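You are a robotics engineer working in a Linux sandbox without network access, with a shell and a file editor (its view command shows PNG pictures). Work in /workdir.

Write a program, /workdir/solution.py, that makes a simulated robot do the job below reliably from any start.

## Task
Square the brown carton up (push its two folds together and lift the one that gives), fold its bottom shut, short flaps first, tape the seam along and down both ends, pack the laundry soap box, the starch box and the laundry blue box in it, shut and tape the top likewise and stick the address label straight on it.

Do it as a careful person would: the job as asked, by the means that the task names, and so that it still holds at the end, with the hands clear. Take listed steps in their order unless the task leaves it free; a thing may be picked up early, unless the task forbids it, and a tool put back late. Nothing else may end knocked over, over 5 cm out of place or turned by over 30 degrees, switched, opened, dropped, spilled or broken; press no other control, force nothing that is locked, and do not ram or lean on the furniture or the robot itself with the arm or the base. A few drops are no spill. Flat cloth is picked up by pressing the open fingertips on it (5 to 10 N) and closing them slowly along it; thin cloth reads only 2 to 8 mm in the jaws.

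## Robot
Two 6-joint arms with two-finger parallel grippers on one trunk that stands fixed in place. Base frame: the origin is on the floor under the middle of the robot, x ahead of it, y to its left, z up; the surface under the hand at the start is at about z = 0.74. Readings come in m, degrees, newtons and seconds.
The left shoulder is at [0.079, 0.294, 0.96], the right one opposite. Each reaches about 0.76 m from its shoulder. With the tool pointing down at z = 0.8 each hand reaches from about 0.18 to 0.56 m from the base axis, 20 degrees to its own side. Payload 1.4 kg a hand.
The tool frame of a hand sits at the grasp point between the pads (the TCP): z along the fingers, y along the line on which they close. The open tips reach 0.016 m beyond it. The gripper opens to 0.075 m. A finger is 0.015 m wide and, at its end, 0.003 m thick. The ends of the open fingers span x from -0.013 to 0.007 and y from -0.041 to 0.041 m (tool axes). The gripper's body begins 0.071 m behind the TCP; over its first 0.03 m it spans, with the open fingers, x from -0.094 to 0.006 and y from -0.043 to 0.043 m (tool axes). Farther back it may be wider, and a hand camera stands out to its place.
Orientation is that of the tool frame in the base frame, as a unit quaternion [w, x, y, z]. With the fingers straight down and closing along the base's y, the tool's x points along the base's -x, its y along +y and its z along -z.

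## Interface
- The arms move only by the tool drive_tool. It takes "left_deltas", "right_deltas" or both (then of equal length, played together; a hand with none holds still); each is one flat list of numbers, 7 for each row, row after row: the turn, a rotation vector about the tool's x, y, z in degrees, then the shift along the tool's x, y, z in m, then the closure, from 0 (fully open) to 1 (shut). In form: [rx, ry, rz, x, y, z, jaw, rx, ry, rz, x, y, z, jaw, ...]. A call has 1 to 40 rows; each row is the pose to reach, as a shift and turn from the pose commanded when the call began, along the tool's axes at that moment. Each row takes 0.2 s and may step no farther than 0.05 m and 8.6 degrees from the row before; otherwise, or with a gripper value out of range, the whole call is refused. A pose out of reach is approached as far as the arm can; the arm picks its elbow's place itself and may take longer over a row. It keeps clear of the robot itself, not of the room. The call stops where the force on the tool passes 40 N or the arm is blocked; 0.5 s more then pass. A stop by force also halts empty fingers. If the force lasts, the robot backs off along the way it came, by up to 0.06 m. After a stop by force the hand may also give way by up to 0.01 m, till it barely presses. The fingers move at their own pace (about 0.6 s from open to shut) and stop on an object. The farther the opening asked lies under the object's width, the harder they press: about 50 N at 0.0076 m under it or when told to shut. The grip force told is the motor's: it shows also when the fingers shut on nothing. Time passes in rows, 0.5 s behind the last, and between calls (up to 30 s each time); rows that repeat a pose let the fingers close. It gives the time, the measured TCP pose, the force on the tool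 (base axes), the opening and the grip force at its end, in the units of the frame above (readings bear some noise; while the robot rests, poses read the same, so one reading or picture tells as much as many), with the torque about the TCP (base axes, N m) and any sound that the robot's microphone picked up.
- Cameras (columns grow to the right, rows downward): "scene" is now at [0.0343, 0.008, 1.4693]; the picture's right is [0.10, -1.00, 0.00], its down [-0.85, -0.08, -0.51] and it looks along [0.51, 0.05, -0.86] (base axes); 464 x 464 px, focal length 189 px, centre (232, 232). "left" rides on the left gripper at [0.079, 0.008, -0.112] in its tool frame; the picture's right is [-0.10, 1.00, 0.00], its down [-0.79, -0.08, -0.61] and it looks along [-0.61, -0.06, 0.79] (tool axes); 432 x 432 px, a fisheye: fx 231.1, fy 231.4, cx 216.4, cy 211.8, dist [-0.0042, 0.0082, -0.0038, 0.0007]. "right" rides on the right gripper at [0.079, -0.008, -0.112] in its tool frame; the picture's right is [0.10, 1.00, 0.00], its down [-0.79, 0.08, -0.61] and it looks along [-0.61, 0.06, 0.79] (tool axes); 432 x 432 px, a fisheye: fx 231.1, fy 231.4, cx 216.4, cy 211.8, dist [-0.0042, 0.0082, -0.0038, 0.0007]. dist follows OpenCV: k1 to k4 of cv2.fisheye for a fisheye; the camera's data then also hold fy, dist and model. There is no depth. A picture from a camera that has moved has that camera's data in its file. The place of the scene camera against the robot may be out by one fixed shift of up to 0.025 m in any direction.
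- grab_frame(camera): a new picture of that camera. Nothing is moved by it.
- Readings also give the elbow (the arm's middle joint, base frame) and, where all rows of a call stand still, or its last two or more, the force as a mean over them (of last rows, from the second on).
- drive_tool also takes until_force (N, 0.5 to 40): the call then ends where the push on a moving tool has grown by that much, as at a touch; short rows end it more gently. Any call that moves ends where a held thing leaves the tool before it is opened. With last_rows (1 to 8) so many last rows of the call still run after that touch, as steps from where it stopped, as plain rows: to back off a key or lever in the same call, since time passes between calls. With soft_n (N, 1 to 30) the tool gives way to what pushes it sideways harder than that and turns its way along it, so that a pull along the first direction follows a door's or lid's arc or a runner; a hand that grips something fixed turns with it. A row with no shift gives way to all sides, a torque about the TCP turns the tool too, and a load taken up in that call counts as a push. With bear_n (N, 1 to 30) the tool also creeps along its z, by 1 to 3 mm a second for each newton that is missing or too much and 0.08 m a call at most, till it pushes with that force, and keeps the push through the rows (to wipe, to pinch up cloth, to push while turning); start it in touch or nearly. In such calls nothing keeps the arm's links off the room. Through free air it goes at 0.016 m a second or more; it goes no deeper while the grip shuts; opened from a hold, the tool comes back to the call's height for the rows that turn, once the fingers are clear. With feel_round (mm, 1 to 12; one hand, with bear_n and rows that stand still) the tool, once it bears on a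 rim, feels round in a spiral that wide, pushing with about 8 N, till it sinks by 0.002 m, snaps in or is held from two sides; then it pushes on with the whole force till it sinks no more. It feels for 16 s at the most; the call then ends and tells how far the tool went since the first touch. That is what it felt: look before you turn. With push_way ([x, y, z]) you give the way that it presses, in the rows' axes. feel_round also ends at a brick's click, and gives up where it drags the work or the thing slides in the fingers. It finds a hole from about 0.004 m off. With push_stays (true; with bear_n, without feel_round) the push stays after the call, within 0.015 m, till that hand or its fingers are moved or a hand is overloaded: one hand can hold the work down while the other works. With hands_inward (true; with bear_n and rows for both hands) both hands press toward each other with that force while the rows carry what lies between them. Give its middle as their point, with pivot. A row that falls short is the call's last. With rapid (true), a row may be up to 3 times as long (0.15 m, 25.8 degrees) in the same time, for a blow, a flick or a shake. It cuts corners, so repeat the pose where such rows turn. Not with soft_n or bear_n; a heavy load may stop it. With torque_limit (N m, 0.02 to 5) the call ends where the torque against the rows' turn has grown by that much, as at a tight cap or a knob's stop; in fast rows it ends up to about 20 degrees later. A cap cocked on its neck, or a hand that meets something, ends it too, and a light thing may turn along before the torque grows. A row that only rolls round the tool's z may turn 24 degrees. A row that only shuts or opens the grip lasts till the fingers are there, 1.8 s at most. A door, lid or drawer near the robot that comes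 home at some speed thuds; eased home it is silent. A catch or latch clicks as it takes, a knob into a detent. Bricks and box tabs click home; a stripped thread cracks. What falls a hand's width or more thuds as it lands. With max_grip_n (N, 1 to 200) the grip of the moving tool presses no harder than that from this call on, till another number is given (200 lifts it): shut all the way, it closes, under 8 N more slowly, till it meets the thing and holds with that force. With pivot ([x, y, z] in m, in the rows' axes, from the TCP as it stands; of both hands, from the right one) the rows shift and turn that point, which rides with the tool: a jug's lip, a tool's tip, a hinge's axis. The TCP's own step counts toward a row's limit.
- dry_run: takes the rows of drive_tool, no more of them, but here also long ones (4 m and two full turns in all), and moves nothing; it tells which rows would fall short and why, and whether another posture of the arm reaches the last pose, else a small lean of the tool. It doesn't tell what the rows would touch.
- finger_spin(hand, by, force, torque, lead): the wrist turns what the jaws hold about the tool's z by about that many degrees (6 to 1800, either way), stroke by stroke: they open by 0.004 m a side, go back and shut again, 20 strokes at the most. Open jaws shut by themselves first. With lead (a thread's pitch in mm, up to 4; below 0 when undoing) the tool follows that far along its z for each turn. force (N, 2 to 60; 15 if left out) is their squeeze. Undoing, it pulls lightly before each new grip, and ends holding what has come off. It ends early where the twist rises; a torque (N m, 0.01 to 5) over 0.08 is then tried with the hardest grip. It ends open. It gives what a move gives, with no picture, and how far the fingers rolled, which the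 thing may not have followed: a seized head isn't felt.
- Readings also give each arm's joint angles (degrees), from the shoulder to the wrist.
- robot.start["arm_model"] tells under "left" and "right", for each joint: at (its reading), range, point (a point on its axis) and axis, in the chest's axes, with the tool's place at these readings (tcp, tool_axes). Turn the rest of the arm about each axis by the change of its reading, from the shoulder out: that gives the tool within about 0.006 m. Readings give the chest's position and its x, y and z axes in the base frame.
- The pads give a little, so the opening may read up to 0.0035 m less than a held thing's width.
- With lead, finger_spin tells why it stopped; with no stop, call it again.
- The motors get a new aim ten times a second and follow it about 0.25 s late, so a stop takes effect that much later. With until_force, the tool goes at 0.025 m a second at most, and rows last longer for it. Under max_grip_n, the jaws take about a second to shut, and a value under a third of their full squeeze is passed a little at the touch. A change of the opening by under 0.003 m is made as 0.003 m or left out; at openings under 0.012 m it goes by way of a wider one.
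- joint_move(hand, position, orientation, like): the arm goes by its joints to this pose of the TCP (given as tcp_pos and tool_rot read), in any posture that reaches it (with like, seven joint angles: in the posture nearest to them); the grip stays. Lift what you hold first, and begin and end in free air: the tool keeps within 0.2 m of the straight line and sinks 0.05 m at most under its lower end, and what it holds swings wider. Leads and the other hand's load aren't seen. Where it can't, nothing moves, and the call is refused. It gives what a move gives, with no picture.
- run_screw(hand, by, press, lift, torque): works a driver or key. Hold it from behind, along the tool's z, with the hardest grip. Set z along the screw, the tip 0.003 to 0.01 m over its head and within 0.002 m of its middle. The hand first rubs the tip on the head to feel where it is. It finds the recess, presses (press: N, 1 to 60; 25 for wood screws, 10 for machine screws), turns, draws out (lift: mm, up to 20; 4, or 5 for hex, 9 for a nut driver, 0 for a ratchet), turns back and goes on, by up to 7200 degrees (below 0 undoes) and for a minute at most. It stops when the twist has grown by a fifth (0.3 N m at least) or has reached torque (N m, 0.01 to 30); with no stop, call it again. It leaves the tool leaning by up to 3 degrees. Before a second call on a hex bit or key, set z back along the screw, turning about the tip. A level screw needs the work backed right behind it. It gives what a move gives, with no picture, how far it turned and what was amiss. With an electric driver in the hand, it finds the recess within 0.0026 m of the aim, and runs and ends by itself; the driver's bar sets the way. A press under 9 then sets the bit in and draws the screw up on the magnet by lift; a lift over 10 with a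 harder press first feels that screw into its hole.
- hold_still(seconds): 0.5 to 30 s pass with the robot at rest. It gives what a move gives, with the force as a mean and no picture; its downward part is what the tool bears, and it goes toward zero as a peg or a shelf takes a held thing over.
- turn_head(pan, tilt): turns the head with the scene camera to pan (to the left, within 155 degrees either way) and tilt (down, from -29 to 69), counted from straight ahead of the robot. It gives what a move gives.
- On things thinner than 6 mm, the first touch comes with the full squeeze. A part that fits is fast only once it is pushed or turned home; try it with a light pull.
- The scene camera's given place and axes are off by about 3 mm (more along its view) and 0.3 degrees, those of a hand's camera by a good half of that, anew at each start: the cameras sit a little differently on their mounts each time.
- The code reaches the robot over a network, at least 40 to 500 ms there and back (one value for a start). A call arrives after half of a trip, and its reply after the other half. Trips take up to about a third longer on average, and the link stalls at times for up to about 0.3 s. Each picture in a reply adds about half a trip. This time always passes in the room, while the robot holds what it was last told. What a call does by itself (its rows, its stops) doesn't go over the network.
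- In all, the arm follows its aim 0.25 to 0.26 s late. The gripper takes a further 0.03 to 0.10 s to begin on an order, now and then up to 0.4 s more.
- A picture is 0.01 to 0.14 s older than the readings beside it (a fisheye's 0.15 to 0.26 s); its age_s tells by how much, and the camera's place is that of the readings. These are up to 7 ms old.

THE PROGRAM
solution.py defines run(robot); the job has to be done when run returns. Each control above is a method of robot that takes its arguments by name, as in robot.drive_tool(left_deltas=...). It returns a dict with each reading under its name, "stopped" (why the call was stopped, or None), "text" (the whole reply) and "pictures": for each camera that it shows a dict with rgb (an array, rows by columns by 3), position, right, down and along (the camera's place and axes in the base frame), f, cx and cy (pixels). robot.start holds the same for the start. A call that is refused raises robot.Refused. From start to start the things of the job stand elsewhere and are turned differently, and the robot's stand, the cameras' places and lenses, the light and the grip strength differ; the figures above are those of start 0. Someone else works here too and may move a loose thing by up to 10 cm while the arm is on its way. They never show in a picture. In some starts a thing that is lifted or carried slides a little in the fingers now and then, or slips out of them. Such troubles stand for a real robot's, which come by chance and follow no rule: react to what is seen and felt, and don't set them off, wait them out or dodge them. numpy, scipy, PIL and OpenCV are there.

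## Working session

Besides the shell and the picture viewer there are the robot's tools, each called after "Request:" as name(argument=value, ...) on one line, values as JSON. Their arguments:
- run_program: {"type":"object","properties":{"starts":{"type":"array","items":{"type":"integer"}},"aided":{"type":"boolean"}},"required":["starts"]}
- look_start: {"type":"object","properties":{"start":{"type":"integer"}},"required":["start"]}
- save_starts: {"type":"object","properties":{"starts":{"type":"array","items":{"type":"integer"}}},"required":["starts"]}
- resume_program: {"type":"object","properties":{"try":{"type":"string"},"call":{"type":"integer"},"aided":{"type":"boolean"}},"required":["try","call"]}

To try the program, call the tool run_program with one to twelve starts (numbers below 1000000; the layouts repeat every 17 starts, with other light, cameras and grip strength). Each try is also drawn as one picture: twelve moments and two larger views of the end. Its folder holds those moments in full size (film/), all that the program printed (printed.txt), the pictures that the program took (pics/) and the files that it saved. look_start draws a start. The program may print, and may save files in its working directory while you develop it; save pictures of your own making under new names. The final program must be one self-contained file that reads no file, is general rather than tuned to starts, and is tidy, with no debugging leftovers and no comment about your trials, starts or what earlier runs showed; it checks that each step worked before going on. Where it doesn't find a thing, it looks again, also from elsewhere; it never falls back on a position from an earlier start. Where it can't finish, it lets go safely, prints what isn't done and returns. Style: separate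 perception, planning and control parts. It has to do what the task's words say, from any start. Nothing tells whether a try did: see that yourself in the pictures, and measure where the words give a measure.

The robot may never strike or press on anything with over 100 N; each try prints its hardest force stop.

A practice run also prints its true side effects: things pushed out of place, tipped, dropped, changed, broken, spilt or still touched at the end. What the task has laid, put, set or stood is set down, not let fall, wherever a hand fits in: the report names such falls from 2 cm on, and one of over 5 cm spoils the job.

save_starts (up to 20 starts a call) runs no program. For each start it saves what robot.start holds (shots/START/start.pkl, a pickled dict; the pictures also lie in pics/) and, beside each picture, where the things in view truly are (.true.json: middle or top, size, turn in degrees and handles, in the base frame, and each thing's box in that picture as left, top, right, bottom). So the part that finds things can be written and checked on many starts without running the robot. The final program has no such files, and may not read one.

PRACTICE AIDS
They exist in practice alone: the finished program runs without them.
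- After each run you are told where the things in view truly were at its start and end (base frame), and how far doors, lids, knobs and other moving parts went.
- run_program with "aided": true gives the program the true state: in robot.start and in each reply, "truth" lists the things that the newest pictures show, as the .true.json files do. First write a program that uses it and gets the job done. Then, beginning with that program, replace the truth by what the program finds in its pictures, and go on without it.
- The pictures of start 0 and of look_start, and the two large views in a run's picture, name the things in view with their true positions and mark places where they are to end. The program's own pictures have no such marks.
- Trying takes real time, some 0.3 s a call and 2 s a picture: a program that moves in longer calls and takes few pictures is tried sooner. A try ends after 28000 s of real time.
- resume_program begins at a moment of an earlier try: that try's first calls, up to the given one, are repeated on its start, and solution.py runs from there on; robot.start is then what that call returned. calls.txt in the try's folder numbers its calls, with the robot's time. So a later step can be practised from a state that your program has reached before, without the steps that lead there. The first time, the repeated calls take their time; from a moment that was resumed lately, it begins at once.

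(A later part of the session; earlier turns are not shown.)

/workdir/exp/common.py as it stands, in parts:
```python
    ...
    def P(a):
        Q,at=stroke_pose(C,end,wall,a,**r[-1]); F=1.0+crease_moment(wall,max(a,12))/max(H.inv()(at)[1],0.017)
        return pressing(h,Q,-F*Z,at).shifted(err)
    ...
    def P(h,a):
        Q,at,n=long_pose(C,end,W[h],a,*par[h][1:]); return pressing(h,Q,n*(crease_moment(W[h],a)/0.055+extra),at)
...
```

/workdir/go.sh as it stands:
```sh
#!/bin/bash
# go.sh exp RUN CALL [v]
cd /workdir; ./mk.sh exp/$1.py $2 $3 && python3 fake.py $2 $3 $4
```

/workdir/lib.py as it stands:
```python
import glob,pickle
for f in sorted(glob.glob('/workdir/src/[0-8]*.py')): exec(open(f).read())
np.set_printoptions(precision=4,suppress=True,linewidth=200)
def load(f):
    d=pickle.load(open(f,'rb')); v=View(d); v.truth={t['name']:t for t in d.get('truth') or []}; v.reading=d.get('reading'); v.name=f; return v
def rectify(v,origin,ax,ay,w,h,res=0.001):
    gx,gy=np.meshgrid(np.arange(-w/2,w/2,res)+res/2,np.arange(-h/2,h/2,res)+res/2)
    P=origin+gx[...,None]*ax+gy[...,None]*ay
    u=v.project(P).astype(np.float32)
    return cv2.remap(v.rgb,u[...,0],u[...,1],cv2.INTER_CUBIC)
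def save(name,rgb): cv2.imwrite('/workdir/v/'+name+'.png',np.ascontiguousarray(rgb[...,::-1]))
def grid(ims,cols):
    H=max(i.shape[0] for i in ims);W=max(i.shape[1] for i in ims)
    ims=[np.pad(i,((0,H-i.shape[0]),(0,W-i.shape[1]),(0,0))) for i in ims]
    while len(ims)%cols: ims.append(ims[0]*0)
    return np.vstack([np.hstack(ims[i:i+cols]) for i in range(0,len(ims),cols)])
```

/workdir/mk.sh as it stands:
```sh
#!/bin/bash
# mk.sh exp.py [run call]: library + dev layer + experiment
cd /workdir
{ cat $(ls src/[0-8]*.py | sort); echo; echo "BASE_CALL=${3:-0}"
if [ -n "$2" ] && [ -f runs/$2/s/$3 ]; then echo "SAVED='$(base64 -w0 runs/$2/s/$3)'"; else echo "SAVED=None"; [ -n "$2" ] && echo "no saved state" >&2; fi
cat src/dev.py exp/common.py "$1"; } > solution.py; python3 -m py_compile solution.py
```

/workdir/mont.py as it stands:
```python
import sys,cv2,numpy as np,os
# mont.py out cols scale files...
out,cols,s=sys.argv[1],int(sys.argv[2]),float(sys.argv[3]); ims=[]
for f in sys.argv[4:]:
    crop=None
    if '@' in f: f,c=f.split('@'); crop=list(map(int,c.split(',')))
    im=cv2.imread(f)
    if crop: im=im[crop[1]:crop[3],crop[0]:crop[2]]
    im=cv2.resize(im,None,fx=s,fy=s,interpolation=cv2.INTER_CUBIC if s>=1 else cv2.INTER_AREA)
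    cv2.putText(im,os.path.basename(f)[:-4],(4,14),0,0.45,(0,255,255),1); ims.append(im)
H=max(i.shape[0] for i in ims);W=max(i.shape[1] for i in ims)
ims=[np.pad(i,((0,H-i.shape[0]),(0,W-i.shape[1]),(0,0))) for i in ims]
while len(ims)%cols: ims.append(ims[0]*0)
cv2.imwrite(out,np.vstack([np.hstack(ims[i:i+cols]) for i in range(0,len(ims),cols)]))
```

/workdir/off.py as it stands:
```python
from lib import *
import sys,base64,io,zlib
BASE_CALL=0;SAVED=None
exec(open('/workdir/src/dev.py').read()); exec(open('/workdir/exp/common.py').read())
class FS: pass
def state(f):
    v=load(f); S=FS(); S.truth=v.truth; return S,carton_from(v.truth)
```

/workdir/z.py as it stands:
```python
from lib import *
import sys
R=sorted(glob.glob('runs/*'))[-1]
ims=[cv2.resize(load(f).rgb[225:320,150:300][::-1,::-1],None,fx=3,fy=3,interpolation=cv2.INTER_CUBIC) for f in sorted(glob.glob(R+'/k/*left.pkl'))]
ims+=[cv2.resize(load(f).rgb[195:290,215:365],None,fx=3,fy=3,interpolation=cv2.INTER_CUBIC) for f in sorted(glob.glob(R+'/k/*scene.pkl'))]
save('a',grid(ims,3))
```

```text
truly, at the start (base frame, m): laundry soap box middle [0.31, -0.007, 0.755], turned -36.0 degrees; brown carton inside top [0.486, -0.144, 0.813], turned -125.0 degrees; starch box middle [0.46, 0.056, 0.758], turned -74.0 degrees; laundry blue box middle [0.33, 0.202, 0.757], turned 34.0 degrees; address label middle [0.566, 0.073, 0.815], turned -90.0 degrees; brown carton back bottom flap middle [0.372, -0.235, 0.751], turned to 0.0 degrees (shut 90.0, open 0.0); brown carton right bottom flap middle [0.358, -0.262, 0.744], turned to -0.0 degrees (shut 90.0, open 0.0); brown carton back wall middle [0.441, -0.283, 0.751], turned to 178.0 degrees (shut 90.0, open 0.0); brown carton front bottom flap middle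 [0.452, -0.12, 0.742], turned to 0.0 degrees (shut 90.0, open 0.0); brown carton left bottom flap middle [0.472, -0.098, 0.748], turned to 0.0 degrees (shut 90.0, open 0.0); brown carton left wall middle [0.538, -0.143, 0.748], turned to 2.0 degrees (shut 90.0, open 0.0); brown carton back top flap middle [0.51, -0.331, 0.751], turned to 0.0 degrees (shut 90.0, open 0.0); brown carton front top flap middle [0.589, -0.216, 0.742], turned to 0.0 degrees (shut 90.0, open 0.0); brown carton left top flap middle [0.603, -0.189, 0.748], turned to 0.0 degrees (shut 90.0, open 0.0); label feeder middle [0.592, 0.073, 0.777], turned -90.0 degrees; blue tape gun middle [0.438, -0.553, 0.769], turned 5.0 degrees
truly, at the end (base frame, m): laundry soap box middle [0.31, -0.007, 0.755], turned -36.0 degrees; brown carton inside top [0.486, -0.144, 0.813], turned -125.0 degrees; starch box middle [0.46, 0.056, 0.758], turned -74.0 degrees; laundry blue box middle [0.33, 0.202, 0.757], turned 34.0 degrees; address label middle [0.566, 0.073, 0.815], turned -90.0 degrees; brown carton right bottom flap middle [0.358, -0.262, 0.744], turned to -0.0 degrees (shut 90.0, open 0.0); brown carton back bottom flap middle [0.372, -0.235, 0.751], turned to 0.0 degrees (shut 90.0, open 0.0); blue tape gun middle [0.438, -0.553, 0.769], turned 5.0 degrees; brown carton back wall middle [0.441, -0.283, 0.751], turned to 178.0 degrees (shut 90.0, open 0.0); brown carton back top flap middle [0.51, -0.331, 0.751], turned to 0.0 degrees (shut 90.0, open 0.0); brown carton front bottom flap middle [0.452, -0.12, 0.742], turned to 0.0 degrees (shut 90.0, open 0.0)
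truly, parts that move: brown carton back bottom flap turns from 90 (shut) to 0 (open) degrees: 0 at the start, 0 to 0 on the way, 0 at the end; brown carton right bottom flap turns from 90 (shut) to 0 (open) degrees: -0 at the start, -0 to -0 on the way, -0 at the end; brown carton back wall turns from 90 (shut) to 0 (open) degrees: 178 at the start, 178 to 178 on the way, 178 at the end; brown carton front bottom flap turns from 90 (shut) to 0 (open) degrees: 0 at the start, 0 to 0 on the way, 0 at the end; brown carton left bottom flap turns from 90 (shut) to 0 (open) degrees: 0 at the start, 0 to 0 on the way, 0 at the end; brown carton left wall turns from 90 (shut) to 0 (open) degrees: 2 at the start, 2 to 2 on the way, 2 at the end; brown carton back top flap turns from 90 (shut) to 0 (open) degrees: 0 at the start, 0 to 0 on the way, 0 at the end; brown carton front top flap turns from 90 (shut) to 0 (open) degrees: 0 at the start, 0 to 0 on the way, 0 at the end
Traceback (most recent call last):
  File "solution.py", line 579, in run
    try: main(S, A, S.keep)
         ~~~~^^^^^^^^^^^^^^
  File "solution.py", line 972, in main
    c=vec(*T['brown carton']['centre']); u=heading(T['brown carton']['yaw'])
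           ~^^^^^^^^^^^^^^^^
KeyError: 'brown carton'

start 7: the program ran to its end; ended at 21 s after 20 calls; force stops 0; side effects: none; picture: runs/060_start7/film.png
truly, at the start (base frame, m): brown carton middle [0.397, -0.125, 0.742], turned -75.0 degrees; laundry soap box middle [0.339, 0.067, 0.755], turned 33.0 degrees; brown carton inside top [0.357, -0.136, 0.813], turned -75.0 degrees; starch box middle [0.447, 0.081, 0.758], turned 113.0 degrees; laundry blue box middle [0.377, 0.215, 0.757], turned -156.0 degrees; address label middle [0.559, 0.081, 0.815], turned -119.0 degrees; brown carton left bottom flap middle [0.312, -0.117, 0.748], turned to 0.0 degrees (shut 90.0, open 0.0); brown carton front bottom flap middle [0.316, -0.147, 0.742], turned to 0.0 degrees (shut 90.0, open 0.0); brown carton left wall middle [0.389, -0.096, 0.748], turned to 2.0 degrees (shut 90.0, open 0.0); brown carton back bottom flap middle [0.352, -0.282, 0.751], turned to 0.0 degrees (shut 90.0, open 0.0); brown carton back wall middle [0.433, -0.26, 0.751], turned to 178.0 degrees (shut 90.0, open 0.0); brown carton left top flap middle [0.467, -0.075, 0.748], turned to 0.0 degrees (shut 90.0, open 0.0); brown carton front top flap middle [0.478, -0.103, 0.742], turned to 0.0 degrees (shut 90.0, open 0.0); brown carton back top flap middle [0.514, -0.239, 0.751], turned to 0.0 degrees (shut 90.0, open 0.0); label feeder middle [0.581, 0.068, 0.777], turned -119.0 degrees; blue tape gun middle [0.438, -0.503, 0.769], turned 5.0 degrees
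truly, at the end (base frame, m): laundry soap box middle [0.339, 0.067, 0.755], turned 33.0 degrees; brown carton inside top [0.357, -0.136, 0.813], turned -75.0 degrees; starch box middle [0.447, 0.081, 0.758], turned 113.0 degrees; laundry blue box middle [0.377, 0.215, 0.757], turned -156.0 degrees; address label middle [0.559, 0.081, 0.815], turned -119.0 degrees; brown carton back bottom flap middle [0.352, -0.282, 0.751], turned to 0.0 degrees (shut 90.0, open 0.0); blue tape gun middle [0.438, -0.503, 0.769], turned 5.0 degrees; brown carton back wall middle [0.433, -0.26, 0.751], turned to 178.0 degrees (shut 90.0, open 0.0); brown carton front bottom flap middle [0.316, -0.147, 0.742], turned to 0.0 degrees (shut 90.0, open 0.0); brown carton left bottom flap middle [0.312, -0.117, 0.748], turned to 0.0 degrees (shut 90.0, open 0.0); brown carton back top flap middle [0.514, -0.239, 0.751], turned to 0.0 degrees (shut 90.0, open 0.0); brown carton left wall middle [0.389, -0.096, 0.748], turned to 2.0 degrees (shut 90.0, open 0.0)
truly, parts that move: brown carton left bottom flap turns from 90 (shut) to 0 (open) degrees: 0 at the start, 0 to 0 on the way, 0 at the end; brown carton front bottom flap turns from 90 (shut) to 0 (open) degrees: 0 at the start, 0 to 0 on the way, 0 at the end; brown carton left wall turns from 90 (shut) to 0 (open) degrees: 2 at the start, 2 to 2 on the way, 2 at the end; brown carton back bottom flap turns from 90 (shut) to 0 (open) degrees: 0 at the start, 0 to 0 on the way, 0 at the end; brown carton back wall turns from 90 (shut) to 0 (open) degrees: 178 at the start, 178 to 178 on the way, 178 at the end; brown carton left top flap turns from 90 (shut) to 0 (open) degrees: 0 at the start, 0 to 0 on the way, 0 at the end; brown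 carton front top flap turns from 90 (shut) to 0 (open) degrees: 0 at the start, 0 to 0 on the way, 0 at the end; brown carton back top flap turns from 90 (shut) to 0 (open) degrees: 0 at the start, 0 to 0 on the way, 0 at the end

start 8: the program ran to its end; ended at 32 s after 20 calls; force stops 0; side effects: none; picture: runs/060_start8/film.png
truly, at the start (base frame, m): brown carton middle [0.44, -0.169, 0.742], turned -70.0 degrees; laundry soap box middle [0.411, 0.012, 0.755], turned -26.0 degrees; brown carton inside top [0.4, -0.183, 0.813], turned -70.0 degrees; starch box middle [0.353, 0.116, 0.758], turned 15.0 degrees; laundry blue box middle [0.467, 0.197, 0.757], turned -88.0 degrees; address label middle [0.598, 0.075, 0.815], turned -120.0 degrees; brown carton left bottom flap middle [0.354, -0.168, 0.748], turned to 0.0 degrees (shut 90.0, open 0.0); brown carton front bottom flap middle [0.361, -0.197, 0.742], turned to 0.0 degrees (shut 90.0, open 0.0); brown carton left wall middle [0.43, -0.141, 0.748], turned to 2.0 degrees (shut 90.0, open 0.0); brown carton back bottom flap middle [0.409, -0.329, 0.751], turned to 0.0 degrees (shut 90.0, open 0.0); brown carton back wall middle [0.488, -0.3, 0.751], turned to 178.0 degrees (shut 90.0, open 0.0); brown carton left top flap middle [0.505, -0.113, 0.748], turned to 0.0 degrees (shut 90.0, open 0.0); brown carton front top flap middle [0.519, -0.14, 0.742], turned to 0.0 degrees (shut 90.0, open 0.0); brown carton back top flap middle [0.566, -0.272, 0.751], turned to 0.0 degrees (shut 90.0, open 0.0); label feeder middle [0.621, 0.062, 0.777], turned -120.0 degrees; blue tape gun middle [0.488, -0.503, 0.769], turned 5.0 degrees
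truly, at the end (base frame, m): laundry soap box middle [0.411, 0.012, 0.755], turned -26.0 degrees; brown carton inside top [0.4, -0.183, 0.813], turned -70.0 degrees; starch box middle [0.353, 0.116, 0.758], turned 15.0 degrees; laundry blue box middle [0.467, 0.197, 0.757], turned -88.0 degrees; address label middle [0.598, 0.075, 0.815], turned -120.0 degrees; brown carton back bottom flap middle [0.409, -0.329, 0.751], turned to 0.0 degrees (shut 90.0, open 0.0); brown carton front bottom flap middle [0.361, -0.197, 0.742], turned to 0.0 degrees (shut 90.0, open 0.0); blue tape gun middle [0.488, -0.503, 0.769], turned 5.0 degrees; brown carton back wall middle [0.488, -0.3, 0.751], turned to 178.0 degrees (shut 90.0, open 0.0); brown carton left bottom flap middle [0.354, -0.168, 0.748], turned to 0.0 degrees (shut 90.0, open 0.0); brown carton left wall middle [0.43, -0.141, 0.748], turned to 2.0 degrees (shut 90.0, open 0.0); brown carton back top flap middle [0.566, -0.272, 0.751], turned to 0.0 degrees (shut 90.0, open 0.0)
truly, parts that move: brown carton left bottom flap turns from 90 (shut) to 0 (open) degrees: 0 at the start, 0 to 0 on the way, 0 at the end; brown carton front bottom flap turns from 90 (shut) to 0 (open) degrees: 0 at the start, 0 to 0 on the way, 0 at the end; brown carton left wall turns from 90 (shut) to 0 (open) degrees: 2 at the start, 2 to 2 on the way, 2 at the end; brown carton back bottom flap turns from 90 (shut) to 0 (open) degrees: 0 at the start, 0 to 0 on the way, 0 at the end; brown carton back wall turns from 90 (shut) to 0 (open) degrees: 178 at the start, 178 to 178 on the way, 178 at the end; brown carton left top flap turns from 90 (shut) to 0 (open) degrees: 0 at the start, 0 to 0 on the way, 0 at the end; brown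 carton front top flap turns from 90 (shut) to 0 (open) degrees: 0 at the start, 0 to 0 on the way, 0 at the end; brown carton back top flap turns from 90 (shut) to 0 (open) degrees: 0 at the start, 0 to 0 on the way, 0 at the end

start 9: the program ran to its end; ended at 20 s after 20 calls; force stops 0; side effects: none; picture: runs/060_start9/film.png
truly, at the start (base frame, m): brown carton middle [0.389, -0.046, 0.742], turned -104.0 degrees; laundry soap box middle [0.346, 0.198, 0.755], turned -71.0 degrees; brown carton inside top [0.348, -0.036, 0.813], turned -104.0 degrees; starch box middle [0.322, 0.378, 0.758], turned -30.0 degrees; laundry blue box middle [0.469, 0.107, 0.757], turned -4.0 degrees; address label middle [0.52, 0.222, 0.815], turned -98.0 degrees; brown carton back bottom flap middle [0.275, -0.162, 0.751], turned to 0.0 degrees (shut 90.0, open 0.0); brown carton front bottom flap middle [0.308, -0.026, 0.742], turned to 0.0 degrees (shut 90.0, open 0.0); brown carton left bottom flap middle [0.319, 0.002, 0.748], turned to 0.0 degrees (shut 90.0, open 0.0); brown carton back wall middle [0.356, -0.182, 0.751], turned to 178.0 degrees (shut 90.0, open 0.0); brown carton left wall middle [0.396, -0.017, 0.748], turned to 2.0 degrees (shut 90.0, open 0.0); brown carton left top flap middle [0.474, -0.035, 0.748], turned to 0.0 degrees (shut 90.0, open 0.0); brown carton back top flap middle [0.438, -0.202, 0.751], turned to 0.0 degrees (shut 90.0, open 0.0); brown carton front top flap middle [0.471, -0.066, 0.742], turned to 0.0 degrees (shut 90.0, open 0.0); blue tape gun middle [0.388, -0.403, 0.769], turned 5.0 degrees; leaflet middle [0.682, -0.115, 0.873], turned -95.0 degrees
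truly, at the end (base frame, m): brown carton middle [0.389, -0.046, 0.742], turned -104.0 degrees; laundry soap box middle [0.346, 0.198, 0.755], turned -71.0 degrees; brown carton inside top [0.348, -0.036, 0.813], turned -104.0 degrees; starch box middle [0.322, 0.378, 0.758], turned -30.0 degrees; laundry blue box middle [0.469, 0.107, 0.757], turned -4.0 degrees; address label middle [0.52, 0.222, 0.815], turned -98.0 degrees; blue tape gun middle [0.388, -0.403, 0.769], turned 5.0 degrees; brown carton right bottom flap middle [0.272, -0.193, 0.744], turned to -0.0 degrees (shut 90.0, open 0.0); brown carton right wall middle [0.349, -0.211, 0.744], turned to 2.0 degrees (shut 90.0, open 0.0); brown carton back bottom flap middle [0.275, -0.162, 0.751], turned to 0.0 degrees (shut 90.0, open 0.0); brown carton back wall middle [0.356, -0.182, 0.751], turned to 178.0 degrees (shut 90.0, open 0.0); brown carton back top flap middle [0.438, -0.202, 0.751], turned to 0.0 degrees (shut 90.0, open 0.0); label feeder middle [0.546, 0.219, 0.777], turned -98.0 degrees
truly, parts that move: brown carton back bottom flap turns from 90 (shut) to 0 (open) degrees: 0 at the start, 0 to 0 on the way, 0 at the end; brown carton front bottom flap turns from 90 (shut) to 0 (open) degrees: 0 at the start, 0 to 0 on the way, 0 at the end; brown carton left bottom flap turns from 90 (shut) to 0 (open) degrees: 0 at the start, 0 to 0 on the way, 0 at the end; brown carton back wall turns from 90 (shut) to 0 (open) degrees: 178 at the start, 178 to 178 on the way, 178 at the end; brown carton left wall turns from 90 (shut) to 0 (open) degrees: 2 at the start, 2 to 2 on the way, 2 at the end; brown carton left top flap turns from 90 (shut) to 0 (open) degrees: 0 at the start, 0 to 0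 on the way, 0 at the end; brown carton back top flap turns from 90 (shut) to 0 (open) degrees: 0 at the start, 0 to 0 on the way, 0 at the end; brown carton front top flap turns from 90 (shut) to 0 (open) degrees: 0 at the start, 0 to 0 on the way, 0 at the end

start 10: the program ran to its end; ended at 21 s after 20 calls; force stops 0; side effects: none; picture: runs/060_start10/film.png
truly, at the start (base frame, m): brown carton middle [0.333, 0.02, 0.742], turned -66.0 degrees; laundry soap box middle [0.253, 0.214, 0.755], turned -147.0 degrees; brown carton inside top [0.294, 0.003, 0.813], turned -66.0 degrees; starch box middle [0.361, 0.224, 0.758], turned -14.0 degrees; laundry blue box middle [0.283, 0.36, 0.757], turned -176.0 degrees; address label middle [0.483, 0.223, 0.815], turned -53.0 degrees; brown carton left bottom flap middle [0.247, 0.015, 0.748], turned to 0.0 degrees (shut 90.0, open 0.0); brown carton front bottom flap middle [0.256, -0.015, 0.742], turned to 0.0 degrees (shut 90.0, open 0.0); brown carton left wall middle [0.32, 0.047, 0.748], turned to 2.0 degrees (shut 90.0, open 0.0); brown carton left top flap middle [0.393, 0.08, 0.748], turned to 0.0 degrees (shut 90.0, open 0.0); brown carton back bottom flap middle [0.314, -0.142, 0.751], turned to 0.0 degrees (shut 90.0, open 0.0); brown carton front top flap middle [0.409, 0.055, 0.742], turned to 0.0 degrees (shut 90.0, open 0.0); brown carton back wall middle [0.39, -0.107, 0.751], turned to 178.0 degrees (shut 90.0, open 0.0); brown carton back top flap middle [0.467, -0.073, 0.751], turned to 0.0 degrees (shut 90.0, open 0.0); label feeder middle [0.504, 0.239, 0.777], turned -53.0 degrees
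truly, at the end (base frame, m): brown carton middle [0.333, 0.02, 0.742], turned -66.0 degrees; laundry soap box middle [0.253, 0.214, 0.755], turned -147.0 degrees; brown carton inside top [0.294, 0.003, 0.813], turned -66.0 degrees; starch box middle [0.361, 0.224, 0.758], turned -14.0 degrees; laundry blue box middle [0.283, 0.36, 0.757], turned -176.0 degrees; address label middle [0.483, 0.223, 0.815], turned -53.0 degrees; blue tape gun middle [0.388, -0.403, 0.769], turned 5.0 degrees; brown carton back bottom flap middle [0.314, -0.142, 0.751], turned to 0.0 degrees (shut 90.0, open 0.0); label feeder middle [0.504, 0.239, 0.777], turned -53.0 degrees; brown carton back wall middle [0.39, -0.107, 0.751], turned to 178.0 degrees (shut 90.0, open 0.0); brown carton left top flap middle [0.393, 0.08, 0.748], turned to 0.0 degrees (shut 90.0, open 0.0)
truly, parts that move: brown carton left bottom flap turns from 90 (shut) to 0 (open) degrees: 0 at the start, 0 to 0 on the way, 0 at the end; brown carton front bottom flap turns from 90 (shut) to 0 (open) degrees: 0 at the start, 0 to 0 on the way, 0 at the end; brown carton left wall turns from 90 (shut) to 0 (open) degrees: 2 at the start, 2 to 2 on the way, 2 at the end; brown carton left top flap turns from 90 (shut) to 0 (open) degrees: 0 at the start, 0 to 0 on the way, 0 at the end; brown carton back bottom flap turns from 90 (shut) to 0 (open) degrees: 0 at the start, 0 to 0 on the way, 0 at the end; brown carton front top flap turns from 90 (shut) to 0 (open) degrees: 0 at the start, 0 to 0 on the way, 0 at the end; brown carton back wall turns from 90 (shut) to 0 (open) degrees: 178 at the start, 178 to 178 on the way, 178 at the end; brown carton back top flap turns from 90 (shut) to 0 (open) degrees: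 0 at the start, 0 to 0 on the way, 0 at the end

start 11: the program crashed; ended at 6 s after 6 calls; force stops 0; side effects: none; picture: runs/060_start11/film.png
truly, at the start (base frame, m): laundry soap box middle [0.473, 0.226, 0.755], turned 20.0 degrees; brown carton inside top [0.497, -0.076, 0.813], turned -130.0 degrees; starch box middle [0.391, 0.1, 0.758], turned 167.0 degrees; laundry blue box middle [0.365, 0.196, 0.757], turned -122.0 degrees; address label middle [0.636, 0.173, 0.815], turned -95.0 degrees; brown carton back bottom flap middle [0.375, -0.156, 0.751], turned to 0.0 degrees (shut 90.0, open 0.0); brown carton right bottom flap middle [0.358, -0.181, 0.744], turned to -0.0 degrees (shut 90.0, open 0.0); brown carton back wall middle [0.439, -0.21, 0.751], turned to 178.0 degrees (shut 90.0, open 0.0); brown carton front bottom flap middle [0.465, -0.049, 0.742], turned to 0.0 degrees (shut 90.0, open 0.0); brown carton left bottom flap middle [0.487, -0.028, 0.748], turned to 0.0 degrees (shut 90.0, open 0.0); brown carton back top flap middle [0.503, -0.264, 0.751], turned to 0.0 degrees (shut 90.0, open 0.0); brown carton left wall middle [0.548, -0.08, 0.748], turned to 2.0 degrees (shut 90.0, open 0.0); brown carton front top flap middle [0.593, -0.157, 0.742], turned to 0.0 degrees (shut 90.0, open 0.0); label feeder middle [0.662, 0.171, 0.777], turned -95.0 degrees; brown carton left top flap middle [0.609, -0.131, 0.748], turned to 0.0 degrees (shut 90.0, open 0.0)
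truly, at the end (base frame, m): laundry soap box middle [0.473, 0.226, 0.755], turned 20.0 degrees; brown carton inside top [0.497, -0.076, 0.813], turned -130.0 degrees; starch box middle [0.391, 0.1, 0.758], turned 167.0 degrees; laundry blue box middle [0.365, 0.196, 0.757], turned -122.0 degrees; address label middle [0.636, 0.173, 0.815], turned -95.0 degrees; brown carton right bottom flap middle [0.358, -0.181, 0.744], turned to -0.0 degrees (shut 90.0, open 0.0); brown carton back wall middle [0.439, -0.21, 0.751], turned to 178.0 degrees (shut 90.0, open 0.0); brown carton back bottom flap middle [0.375, -0.156, 0.751], turned to 0.0 degrees (shut 90.0, open 0.0); brown carton back top flap middle [0.503, -0.264, 0.751], turned to 0.0 degrees (shut 90.0, open 0.0); blue tape gun middle [0.538, -0.503, 0.769], turned 5.0 degrees
truly, parts that move: brown carton back bottom flap turns from 90 (shut) to 0 (open) degrees: 0 at the start, 0 to 0 on the way, 0 at the end; brown carton right bottom flap turns from 90 (shut) to 0 (open) degrees: -0 at the start, -0 to -0 on the way, -0 at the end; brown carton back wall turns from 90 (shut) to 0 (open) degrees: 178 at the start, 178 to 178 on the way, 178 at the end; brown carton front bottom flap turns from 90 (shut) to 0 (open) degrees: 0 at the start, 0 to 0 on the way, 0 at the end; brown carton left bottom flap turns from 90 (shut) to 0 (open) degrees: 0 at the start, 0 to 0 on the way, 0 at the end; brown carton back top flap turns from 90 (shut) to 0 (open) degrees: 0 at the start, 0 to 0 on the way, 0 at the end; brown carton left wall turns from 90 (shut) to 0 (open) degrees: 2 at the start, 2 to 2 on the way, 2 at the end; brown carton front top flap turns from 90 (shut) to 0 (open) degrees: 0 at the start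, 0 to 0 on the way, 0 at the end
Traceback (most recent call last):
  File "solution.py", line 579, in run
    try: main(S, A, S.keep)
         ~~~~^^^^^^^^^^^^^^
  File "solution.py", line 972, in main
    c=vec(*T['brown carton']['centre']); u=heading(T['brown carton']['yaw'])
           ~^^^^^^^^^^^^^^^^
KeyError: 'brown carton'
```

```bash
cd /workdir; for s in 0 1 2 3 4 5 6 7 8 9 10 11; do echo -n "$s $(ls -tr --time-style=+%M:%S -l runs/060_start$s/k | sed -n '2p;$p' | awk '{print $6}' | tr '\n' ' ')| "; done; python3 mont.py v/a.png 4 1.25 $(for s in 0 1 2 3 4 5 6 7 8 9 10 11; do echo $(ls runs/060_start$s/k/*scene.png | head -1)@50,90,420,350; done)
```

```text
0 33:56 34:18 | 1 32:58 33:01 | 2 33:27 33:47 | 3 33:28 33:49 | 4 33:50 34:12 | 5 32:57 33:23 | 6 33:50 33:52 | 7 33:26 33:48 | 8 32:59 33:29 | 9 32:56 33:18 | 10 33:25 33:43 | 11 33:57 33:59 | 
```

View /workdir/v/a.png

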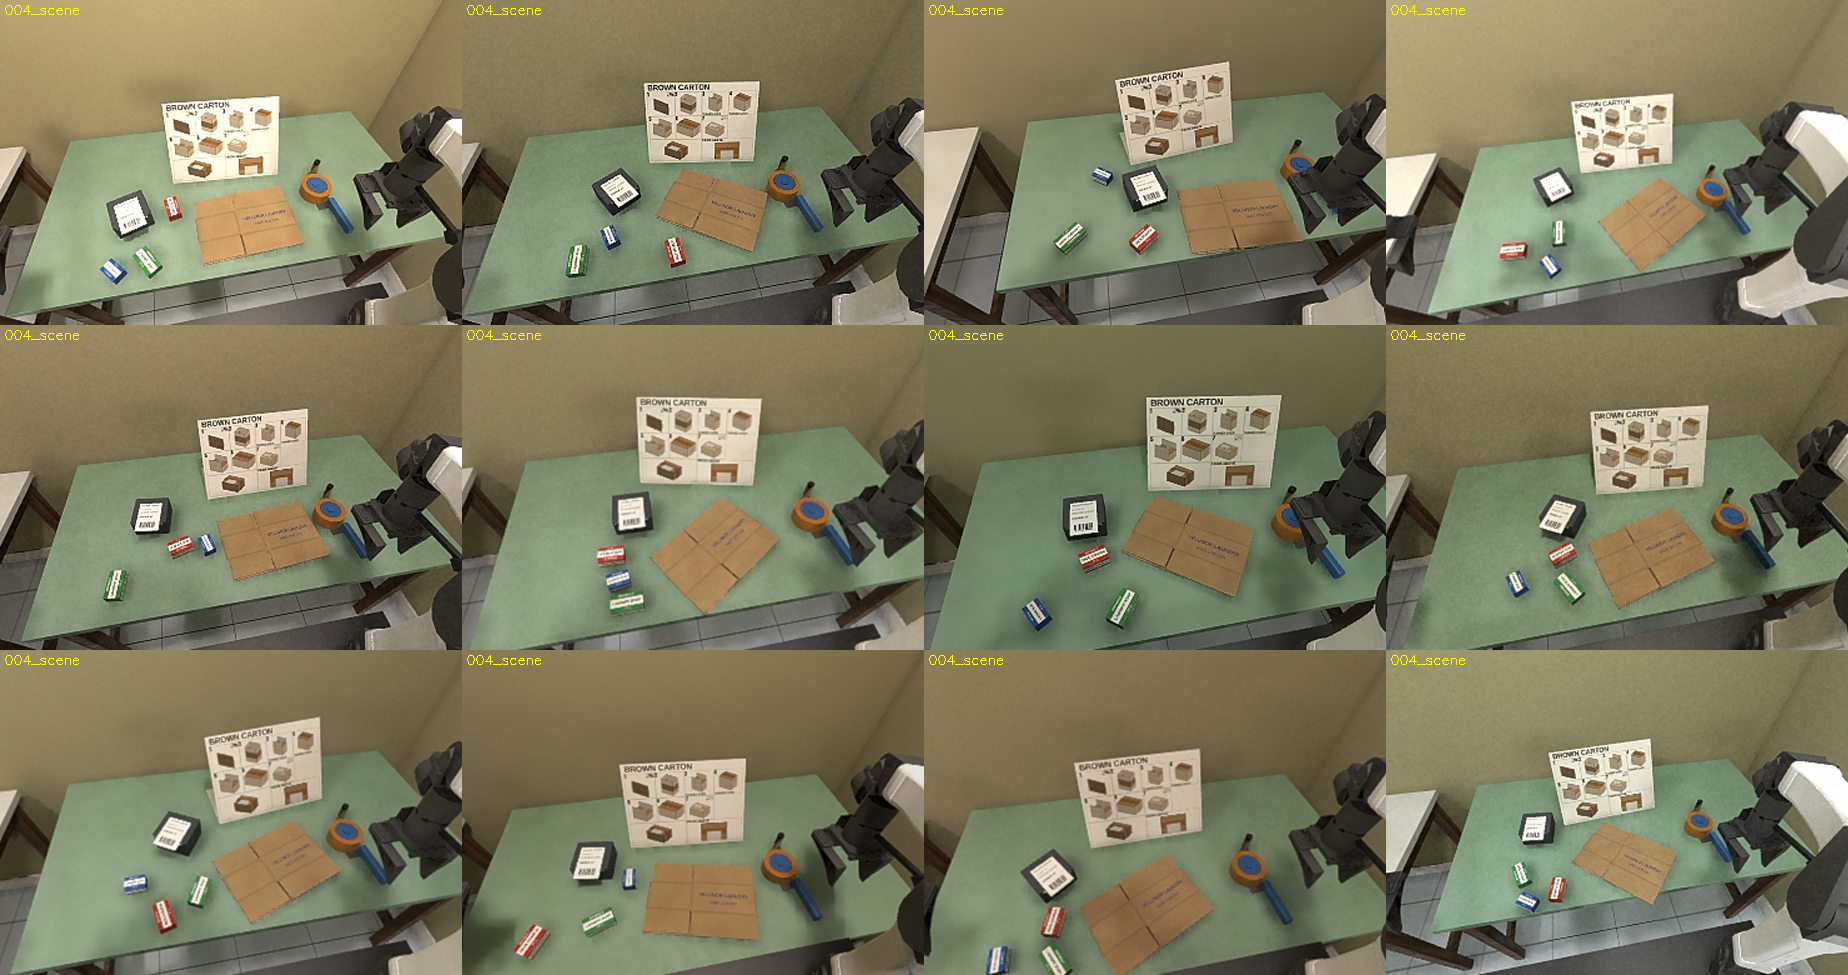

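```bash
cd /workdir; mkdir -p old && cp -r src exp lib.py off.py fake.py go.sh mk.sh old/ && mv t[0-9]*.py t_kin.py kin_fit.py chk.py up.py z.py old/ ; mkdir -p lib; cat > lib/10_geometry.py <<'E'
import math
from itertools import product

import cv2
import numpy as np
from scipy import ndimage
from scipy.spatial.distance import cdist
from scipy.spatial.transform import Rotation


# ============================================================================
# Geometry
# ============================================================================

X, Y, Z = np.eye(3)


def vec(*values):
    return np.array(values, float)


def norm(v):
    return math.sqrt(np.dot(v, v))


def unit(v):
    return np.asarray(v, float) / norm(v)


def cross(a, b):
    return vec(a[1] * b[2] - a[2] * b[1], a[2] * b[0] - a[0] * b[2], a[0] * b[1] - a[1] * b[0])


def sin(degrees):
    return math.sin(math.radians(degrees))


def cos(degrees):
    return math.cos(math.radians(degrees))


def tan(degrees):
    return math.tan(math.radians(degrees))


def atan2(y, x):
    return math.degrees(math.atan2(y, x))


def wrap(degrees, period=360.0):
    return (degrees + period / 2) % period - period / 2


def heading(degrees):
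    return vec(cos(degrees), sin(degrees), 0.0)


def yaw_of(v):
    return atan2(v[1], v[0])


def from_rotvec(degrees):
    return cv2.Rodrigues(np.radians(degrees))[0]


def rotvec(R):
    """Rotation vector of R, in degrees."""
    return np.degrees(cv2.Rodrigues(R)[0].ravel())


def rot(axis, degrees):
    return from_rotvec(axis * (degrees / norm(axis)))


def frame(z, x):
    """Axes with z as given and x as near to the given one as can be."""
    z = unit(z)
    x = unit(x - z * np.dot(x, z))
    return np.array([x, cross(z, x), z]).T


class Pose:
    """A place p and axes R; `a * b` chains poses and `a(points)` carries points."""

    def __init__(self, p=np.zeros(3), R=np.eye(3)):
        self.p = np.asarray(p, float)
        self.R = R

    def __mul__(self, other):
        return Pose(self.p + self.R @ other.p, self.R @ other.R)

    def __call__(self, points):
        return points @ self.R.T + self.p

    x = property(lambda self: self.R[:, 0])
    y = property(lambda self: self.R[:, 1])
    z = property(lambda self: self.R[:, 2])

    def inv(self):
        return Pose(-self.p @ self.R, self.R.T)

    def shifted(self, d):
        return Pose(self.p + d, self.R)

    def backed(self, distance):
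        return self.shifted(-distance * self.z)

    def turned(self, R, about=None):
        about = self.p if about is None else about
        return Pose(about + R @ (self.p - about), R @ self.R)

    def toward(self, other, t):
        return Pose(self.p + t * (other.p - self.p), self.R @ from_rotvec(t * rotvec(self.R.T @ other.R)))

    def gap(self, other):
        """Distance in metres and in degrees."""
        return norm(self.p - other.p), norm(rotvec(self.R.T @ other.R))


def nudge(values):
    """The pose for a shift and a rotation vector."""
    return Pose(values[:3].copy(), from_rotvec(values[3:6]))


def pointing(azimuth, tilt, roll=0.0):
    """Tool axes with the fingers `tilt` off straight down toward `azimuth`; at roll 0 the camera rides on the near side."""
    return rot(heading(azimuth + 90), -tilt) @ frame(-Z, heading(azimuth + 180 + roll))


def tool_at(point, R, spot):
    """The tool pose with axes R that has its own point `spot` at `point`."""
    return Pose(point - R @ spot, R)
E
cat > lib/20_arm.py <<'E'


# ============================================================================
# Arm model
# ============================================================================

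FULL_OPENING = 0.075
UPPER_ARM, FOREARM, FOREARM_CRANK, WRIST_LINK = 0.264, 0.2523, 13.76, 0.074
TCP_FROM_WRIST = vec(0.044, 0.0, 0.1663)
JOINT_LOW = vec(-148, -88, 2, -88, 2, -118)
JOINT_HIGH = vec(173, 118, 175, 88, 178, 118)
JOINT_STIFFNESS = vec(4.2, 4.2, 4.2, 0.24, 0.24, 0.2)   # N m per degree


def hand_balls(opening):
    """Balls (x, y, z, radius in tool axes) that cover a hand, from the fingertips up."""
    balls = []
    for z, back, thickness in ((0.0145, -0.007, 0.003), (0.002, -0.018, 0.006), (-0.011, -0.03, 0.009), (-0.024, -0.043, 0.013),
                               (-0.037, -0.057, 0.017), (-0.049, -0.076, 0.021), (-0.061, -0.094, 0.024)):
        for x in np.linspace(0.008 - thickness / 2, back + thickness / 2, 2 + int(-back / 0.024)):
            balls += [(x, side * (opening + thickness) / 2, z, thickness / 2 + 0.001) for side in (-1, 1)]
    balls += [(x, y, -0.083, 0.014) for x in np.linspace(-0.082, -0.006, 4) for y in np.linspace(-0.032, 0.032, 4)]
    balls += [(-0.078, 0, -0.1, 0.018)] + [(-0.042, 0, z, 0.031) for z in np.linspace(-0.11, -0.19, 4)]
    balls += [(x, 0, -0.12, 0.010) for x in (0.0, 0.02, 0.04, 0.06)] + [(0.086, 0, -0.121, 0.024)]
    return np.array(balls)


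def carried(pose, balls):
    return np.column_stack([pose(balls[:, :3]), balls[:, 3]])


class Arm:
    """An arm's kinematics. `values` tells how it truly stands against its readings: base, joints and tool."""

    SPREAD = vec(0.012, 0.006, 0.006, *[0.8] * 3, 0.7, 0.8, 0.8, 2.5, 1.8, 2.2, *[0.002] * 3, *[0.5] * 3)
    DRIFT = vec(*[0.0005] * 3, *[0.0] * 3, 0.1, 0.15, 0.15, 0.5, 0.4, 0.4, *[0.0005] * 3, *[0.1] * 3)

    def __init__(self, name):
        self.name = name
        self.side = 1.0 if name == "left" else -1.0
        self.mount = vec(0.06, 0.3 * self.side, 0.96)
        self.reading = Pose()
        self.opening = FULL_OPENING
        self.set(np.zeros(len(self.SPREAD)))

    def set(self, values):
        self.values = values
        self.base = nudge(values[:6]).shifted(self.mount)
        self.offsets = values[6:12]
        self.tool = nudge(values[12:])
        self.base_inv, self.tool_inv = self.base.inv(), self.tool.inv()

    def _solve(self, pose):
        wrist = pose.p - pose.R @ TCP_FROM_WRIST
        azimuth = yaw_of(wrist)
        c, s = cos(azimuth), sin(azimuth)
        (x0, y0, z0), (x1, y1, z1), (x2, y2, z2) = pose.R.tolist()
        swing = math.degrees(math.asin(max(-1.0, min(1.0, c * z1 - s * z0))))
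        pitch = (atan2(c * z0 + s * z1, z2) + 45) % 360 - 45
        cp, sp = cos(pitch), sin(pitch)
        out, up = math.hypot(wrist[0], wrist[1]) - 0.02 - WRIST_LINK * sp, wrist[2] - WRIST_LINK * cp
        span = math.hypot(out, up)
        cosine = (span ** 2 - UPPER_ARM ** 2 - FOREARM ** 2) / (2 * UPPER_ARM * FOREARM)
        bend = math.degrees(math.acos(max(-1.0, min(1.0, cosine))))
        shoulder = atan2(out, up) - atan2(FOREARM * sin(bend), UPPER_ARM + FOREARM * cos(bend))
        elbow = bend + FOREARM_CRANK
        roll = atan2(sp * y2 - cp * (c * y0 + s * y1), cp * (c * x0 + s * x1) - sp * x2)
        joints = vec(-self.side * azimuth, shoulder, elbow, pitch - shoulder - elbow, 90 + self.side * swing, -self.side * roll)
        return joints, 1000 * (UPPER_ARM + FOREARM - 0.003 - span)

    def _links(self, joints):
        out = heading(-self.side * joints[0])
        across = vec(-out[1], out[0], 0.0)

        def lean(degrees):
            return sin(degrees) * out + cos(degrees) * Z

        pitch = joints[1] + joints[2] + joints[3]
        shoulder = 0.02 * out
        elbow = shoulder + UPPER_ARM * lean(joints[1])
        knuckle = elbow + FOREARM * lean(joints[1] + joints[2] - FOREARM_CRANK)
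        wrist = knuckle + WRIST_LINK * lean(pitch)
        swing = self.side * (joints[4] - 90)
        z, x = cos(swing) * lean(pitch) + sin(swing) * across, lean(pitch + 90)
        R = rot(z, -self.side * joints[5]) @ np.array([x, cross(z, x), z]).T
        return np.array([shoulder, elbow, knuckle, wrist]), Pose(wrist + R @ TCP_FROM_WRIST, R)

    def solve(self, pose):
        """Joint readings for a true tool pose and their least distance from a limit (below 0: out of reach)."""
        joints, stretch = self._solve(self.base_inv * pose * self.tool_inv)
        joints -= self.offsets
        return joints, min(min(joints - JOINT_LOW), min(JOINT_HIGH - joints), stretch + 0.6 * self.offsets[2])

    def margin(self, *poses):
        return min(self.solve(pose)[1] for pose in poses)

    def at(self, joints):
        """The true tool pose for joint readings."""
        return self.base * self._links(joints + self.offsets)[1] * self.tool

    def joints_read(self, reading):
        return self._solve(reading.shifted(-self.mount))[0]

    def reading_at(self, joints):
        return self._links(joints)[1].shifted(self.mount)

    def true(self, reading):
        return self.at(self.joints_read(reading))

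    def read(self, pose):
        return self.reading_at(self.solve(pose)[0])

    @property
    def pose(self):
        return self.true(self.reading)

    def pressing(self, pose, *loads):
        """The pose to command so that the soft arm stands at `pose` and exerts the loads (force, point)."""
        joints = self.solve(pose)[0]
        links, tool = self._links(joints + self.offsets)
        shoulder, elbow, knuckle, wrist = self.base(links)
        across = heading(90 - self.side * joints[0])
        axes = (-self.side * Z, across, across, across, self.side * cross(unit(wrist - knuckle), across), -self.side * tool.z)
        pivots = (self.base.p, shoulder, elbow, knuckle, wrist, wrist)
        torques = [sum(axis @ cross(point - pivot, force) for force, point in loads) for axis, pivot in zip(axes, pivots)]
        return self.at(joints + torques / JOINT_STIFFNESS)

    def balls(self, joints, on_tool):
        """Balls that cover the arm, with the balls `on_tool` riding on its tool."""
        links, tool = self._links(joints + self.offsets)
        shoulder, elbow, knuckle, wrist = self.base(links)
        across = heading(90 - self.side * joints[0])
        crank = elbow + 0.06 * rot(across, FOREARM_CRANK - 90) @ unit(knuckle - elbow)
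        outward = cross(unit(wrist - knuckle), across)
        centres = LINK_MIX @ np.array([shoulder, elbow, crank, knuckle, wrist, outward])
        return np.vstack([carried(self.base * tool * self.tool, on_tool), np.column_stack([centres, LINK_RADII])])

    def body(self):
        return self.balls(self.joints_read(self.reading), hand_balls(self.opening))


LINK_MIX = np.vstack([np.linspace([0.5, 0.5, 0, 0, 0, 0], [0, 1, 0, 0, 0, 0], 3), np.linspace([0, 0, 1, 0, 0, 0], [0, 0, 0, 1, 0, 0], 7),
                      [[0, 0, 0, 0, 1, 0.072], [0, 0, 0, 0, 1, 0.04], [0, 0, 0, 0.5, 0.5, 0.04]]])
LINK_RADII = np.r_[np.linspace(0.05, 0.07, 3), np.linspace(0.06, 0.048, 7), 0.055, 0.045, 0.045]
E
cat > /tmp/t.py <<'E'
import glob,time
O={}
for f in sorted(glob.glob('/workdir/src/[0-8]*.py')): exec(open(f).read(),O)
for f in sorted(glob.glob('/workdir/lib/[12]*.py')): exec(open(f).read())
r=np.random.default_rng(0)
for h in ('left','right'):
    A=Arm(h); e=[]
    for i in range(50):
        j=r.uniform([-60,-30,30,-70,30,-100],[60,70,150,70,150,100]); P=O['arm_links'](h,j)[1]; P=Pose(P.p,P.R)
        if not 0<j[1]+j[2]+j[3]<270: continue
        F=r.normal(0,5,3); at=P(0.016*Z)
        Q=O['pressing'](h,O['Pose'](P.p,P.R),F); 
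        e.append([abs(A.solve(P)[0]-j).max(),*A.at(j).gap(P),*A.pressing(P,(F,at)).gap(Q),abs(A.balls(j,hand_balls(0.01))-O['arm_balls'](h,j,hand_balls(0.01))).max()])
    print(np.median(e,0),np.sort(np.array(e)[:,0])[-5:])
    A.set(r.normal(0,1,18)*A.SPREAD); print(A.true(A.read(P)).gap(P))
B=hand_balls(0)
for n,f in (('solve',lambda:A.solve(P)),('at',lambda:A.at(j)),('balls',lambda:A.balls(j,B)),('press',lambda:A.pressing(P,(F,at))),('pointing',lambda:pointing(3,4,5)),('hb',lambda:hand_balls(0))):
    t=time.time(); [f() for _ in range(1000)]; print(n,round((time.time()-t)*1000),'us')
E
python3 /tmp/t.py
```

```text
[4.26325641e-14 1.11022302e-16 0.00000000e+00 1.66533454e-16
 0.00000000e+00 2.22044605e-16] [8.52651283e-14 9.23705556e-14 1.49213975e-13 1.70530257e-13
 1.77635684e-13]
(2.5438405243138006e-16, 0.0)
[3.55271368e-14 1.11022302e-16 0.00000000e+00 2.22044605e-16
 0.00000000e+00 2.22044605e-16] [9.94759830e-14 1.06581410e-13 1.27897692e-13 1.70530257e-13
 2.59348099e-13]
(2.9893669801409083e-16, 0.0)
solve 17 us
at 46 us
balls 83 us
press 137 us
pointing 20 us
hb 96 us
```

```bash
cd /workdir; grep -h -A3 leaflet runs/060_start*/log.txt | head -3; python3 - <<'E'
import pickle,glob
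seen=set()
for f in sorted(glob.glob('runs/060_start*/k/*.pkl')):
    for t in pickle.load(open(f,'rb'))['truth']:
        k=(f.split('/')[1],t['name'])
        if 'leaflet' in t['name'] and k not in seen: seen.add(k); print(k[0],t['centre'],t['size'],t['yaw'],t['tilt'])
        if 'gun' in t['name'] and 'g' not in seen: seen.add('g'); print(t)
E
ls runs/060_start0/k/*.png | xargs -n1 basename | tr '\n' ' '; python3 mont.py v/a.png 3 1.3 runs/060_start0/k/017_right.png runs/060_start9/k/017_right.png runs/060_start9/k/012_left.png runs/060_start8/k/012_left.png runs/060_start4/k/018_right.png runs/060_start4/k/016_right.png 2>&1 | tail -1
```

```text
{'name': 'blue tape gun', 'centre': [0.489, -0.453, 0.769], 'size': [0.307, 0.125, 0.058], 'yaw': 5.0, 'tilt': 0, 'foot_top_z': [0.74, 0.798], 'handles': [[0.397, -0.478, 0.769]]}
060_start0 [0.745, -0.131, 0.873] [0.42, 0.193, 0.265] -93.0 0
060_start10 [0.717, -0.092, 0.873] [0.42, 0.193, 0.265] -89.0 0
060_start2 [0.839, -0.255, 0.873] [0.42, 0.193, 0.265] -82.0 0
060_start3 [0.781, -0.196, 0.873] [0.42, 0.193, 0.265] -92.0 0
060_start4 [0.791, -0.269, 0.873] [0.42, 0.193, 0.265] -89.0 0
060_start5 [0.843, -0.175, 0.873] [0.42, 0.193, 0.265] -102.0 0
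060_start7 [0.772, -0.277, 0.873] [0.42, 0.193, 0.265] -94.0 0
060_start8 [0.794, -0.282, 0.873] [0.42, 0.193, 0.265] -82.0 0
060_start9 [0.682, -0.115, 0.873] [0.42, 0.193, 0.265] -95.0 0
004_scene.png 005_left.png 006_right.png 008_left.png 010_left.png 012_left.png 013_scene.png 016_right.png 018_right.png 019_scene.png 
```

```bash
cd /workdir; python3 mont.py v/a.png 3 1.3 runs/060_start0/k/018_right.png runs/060_start9/k/018_right.png runs/060_start9/k/012_left.png runs/060_start8/k/012_left.png runs/060_start4/k/018_right.png runs/060_start4/k/016_right.png 2>&1 | tail -1
```

```text
(no output)
```

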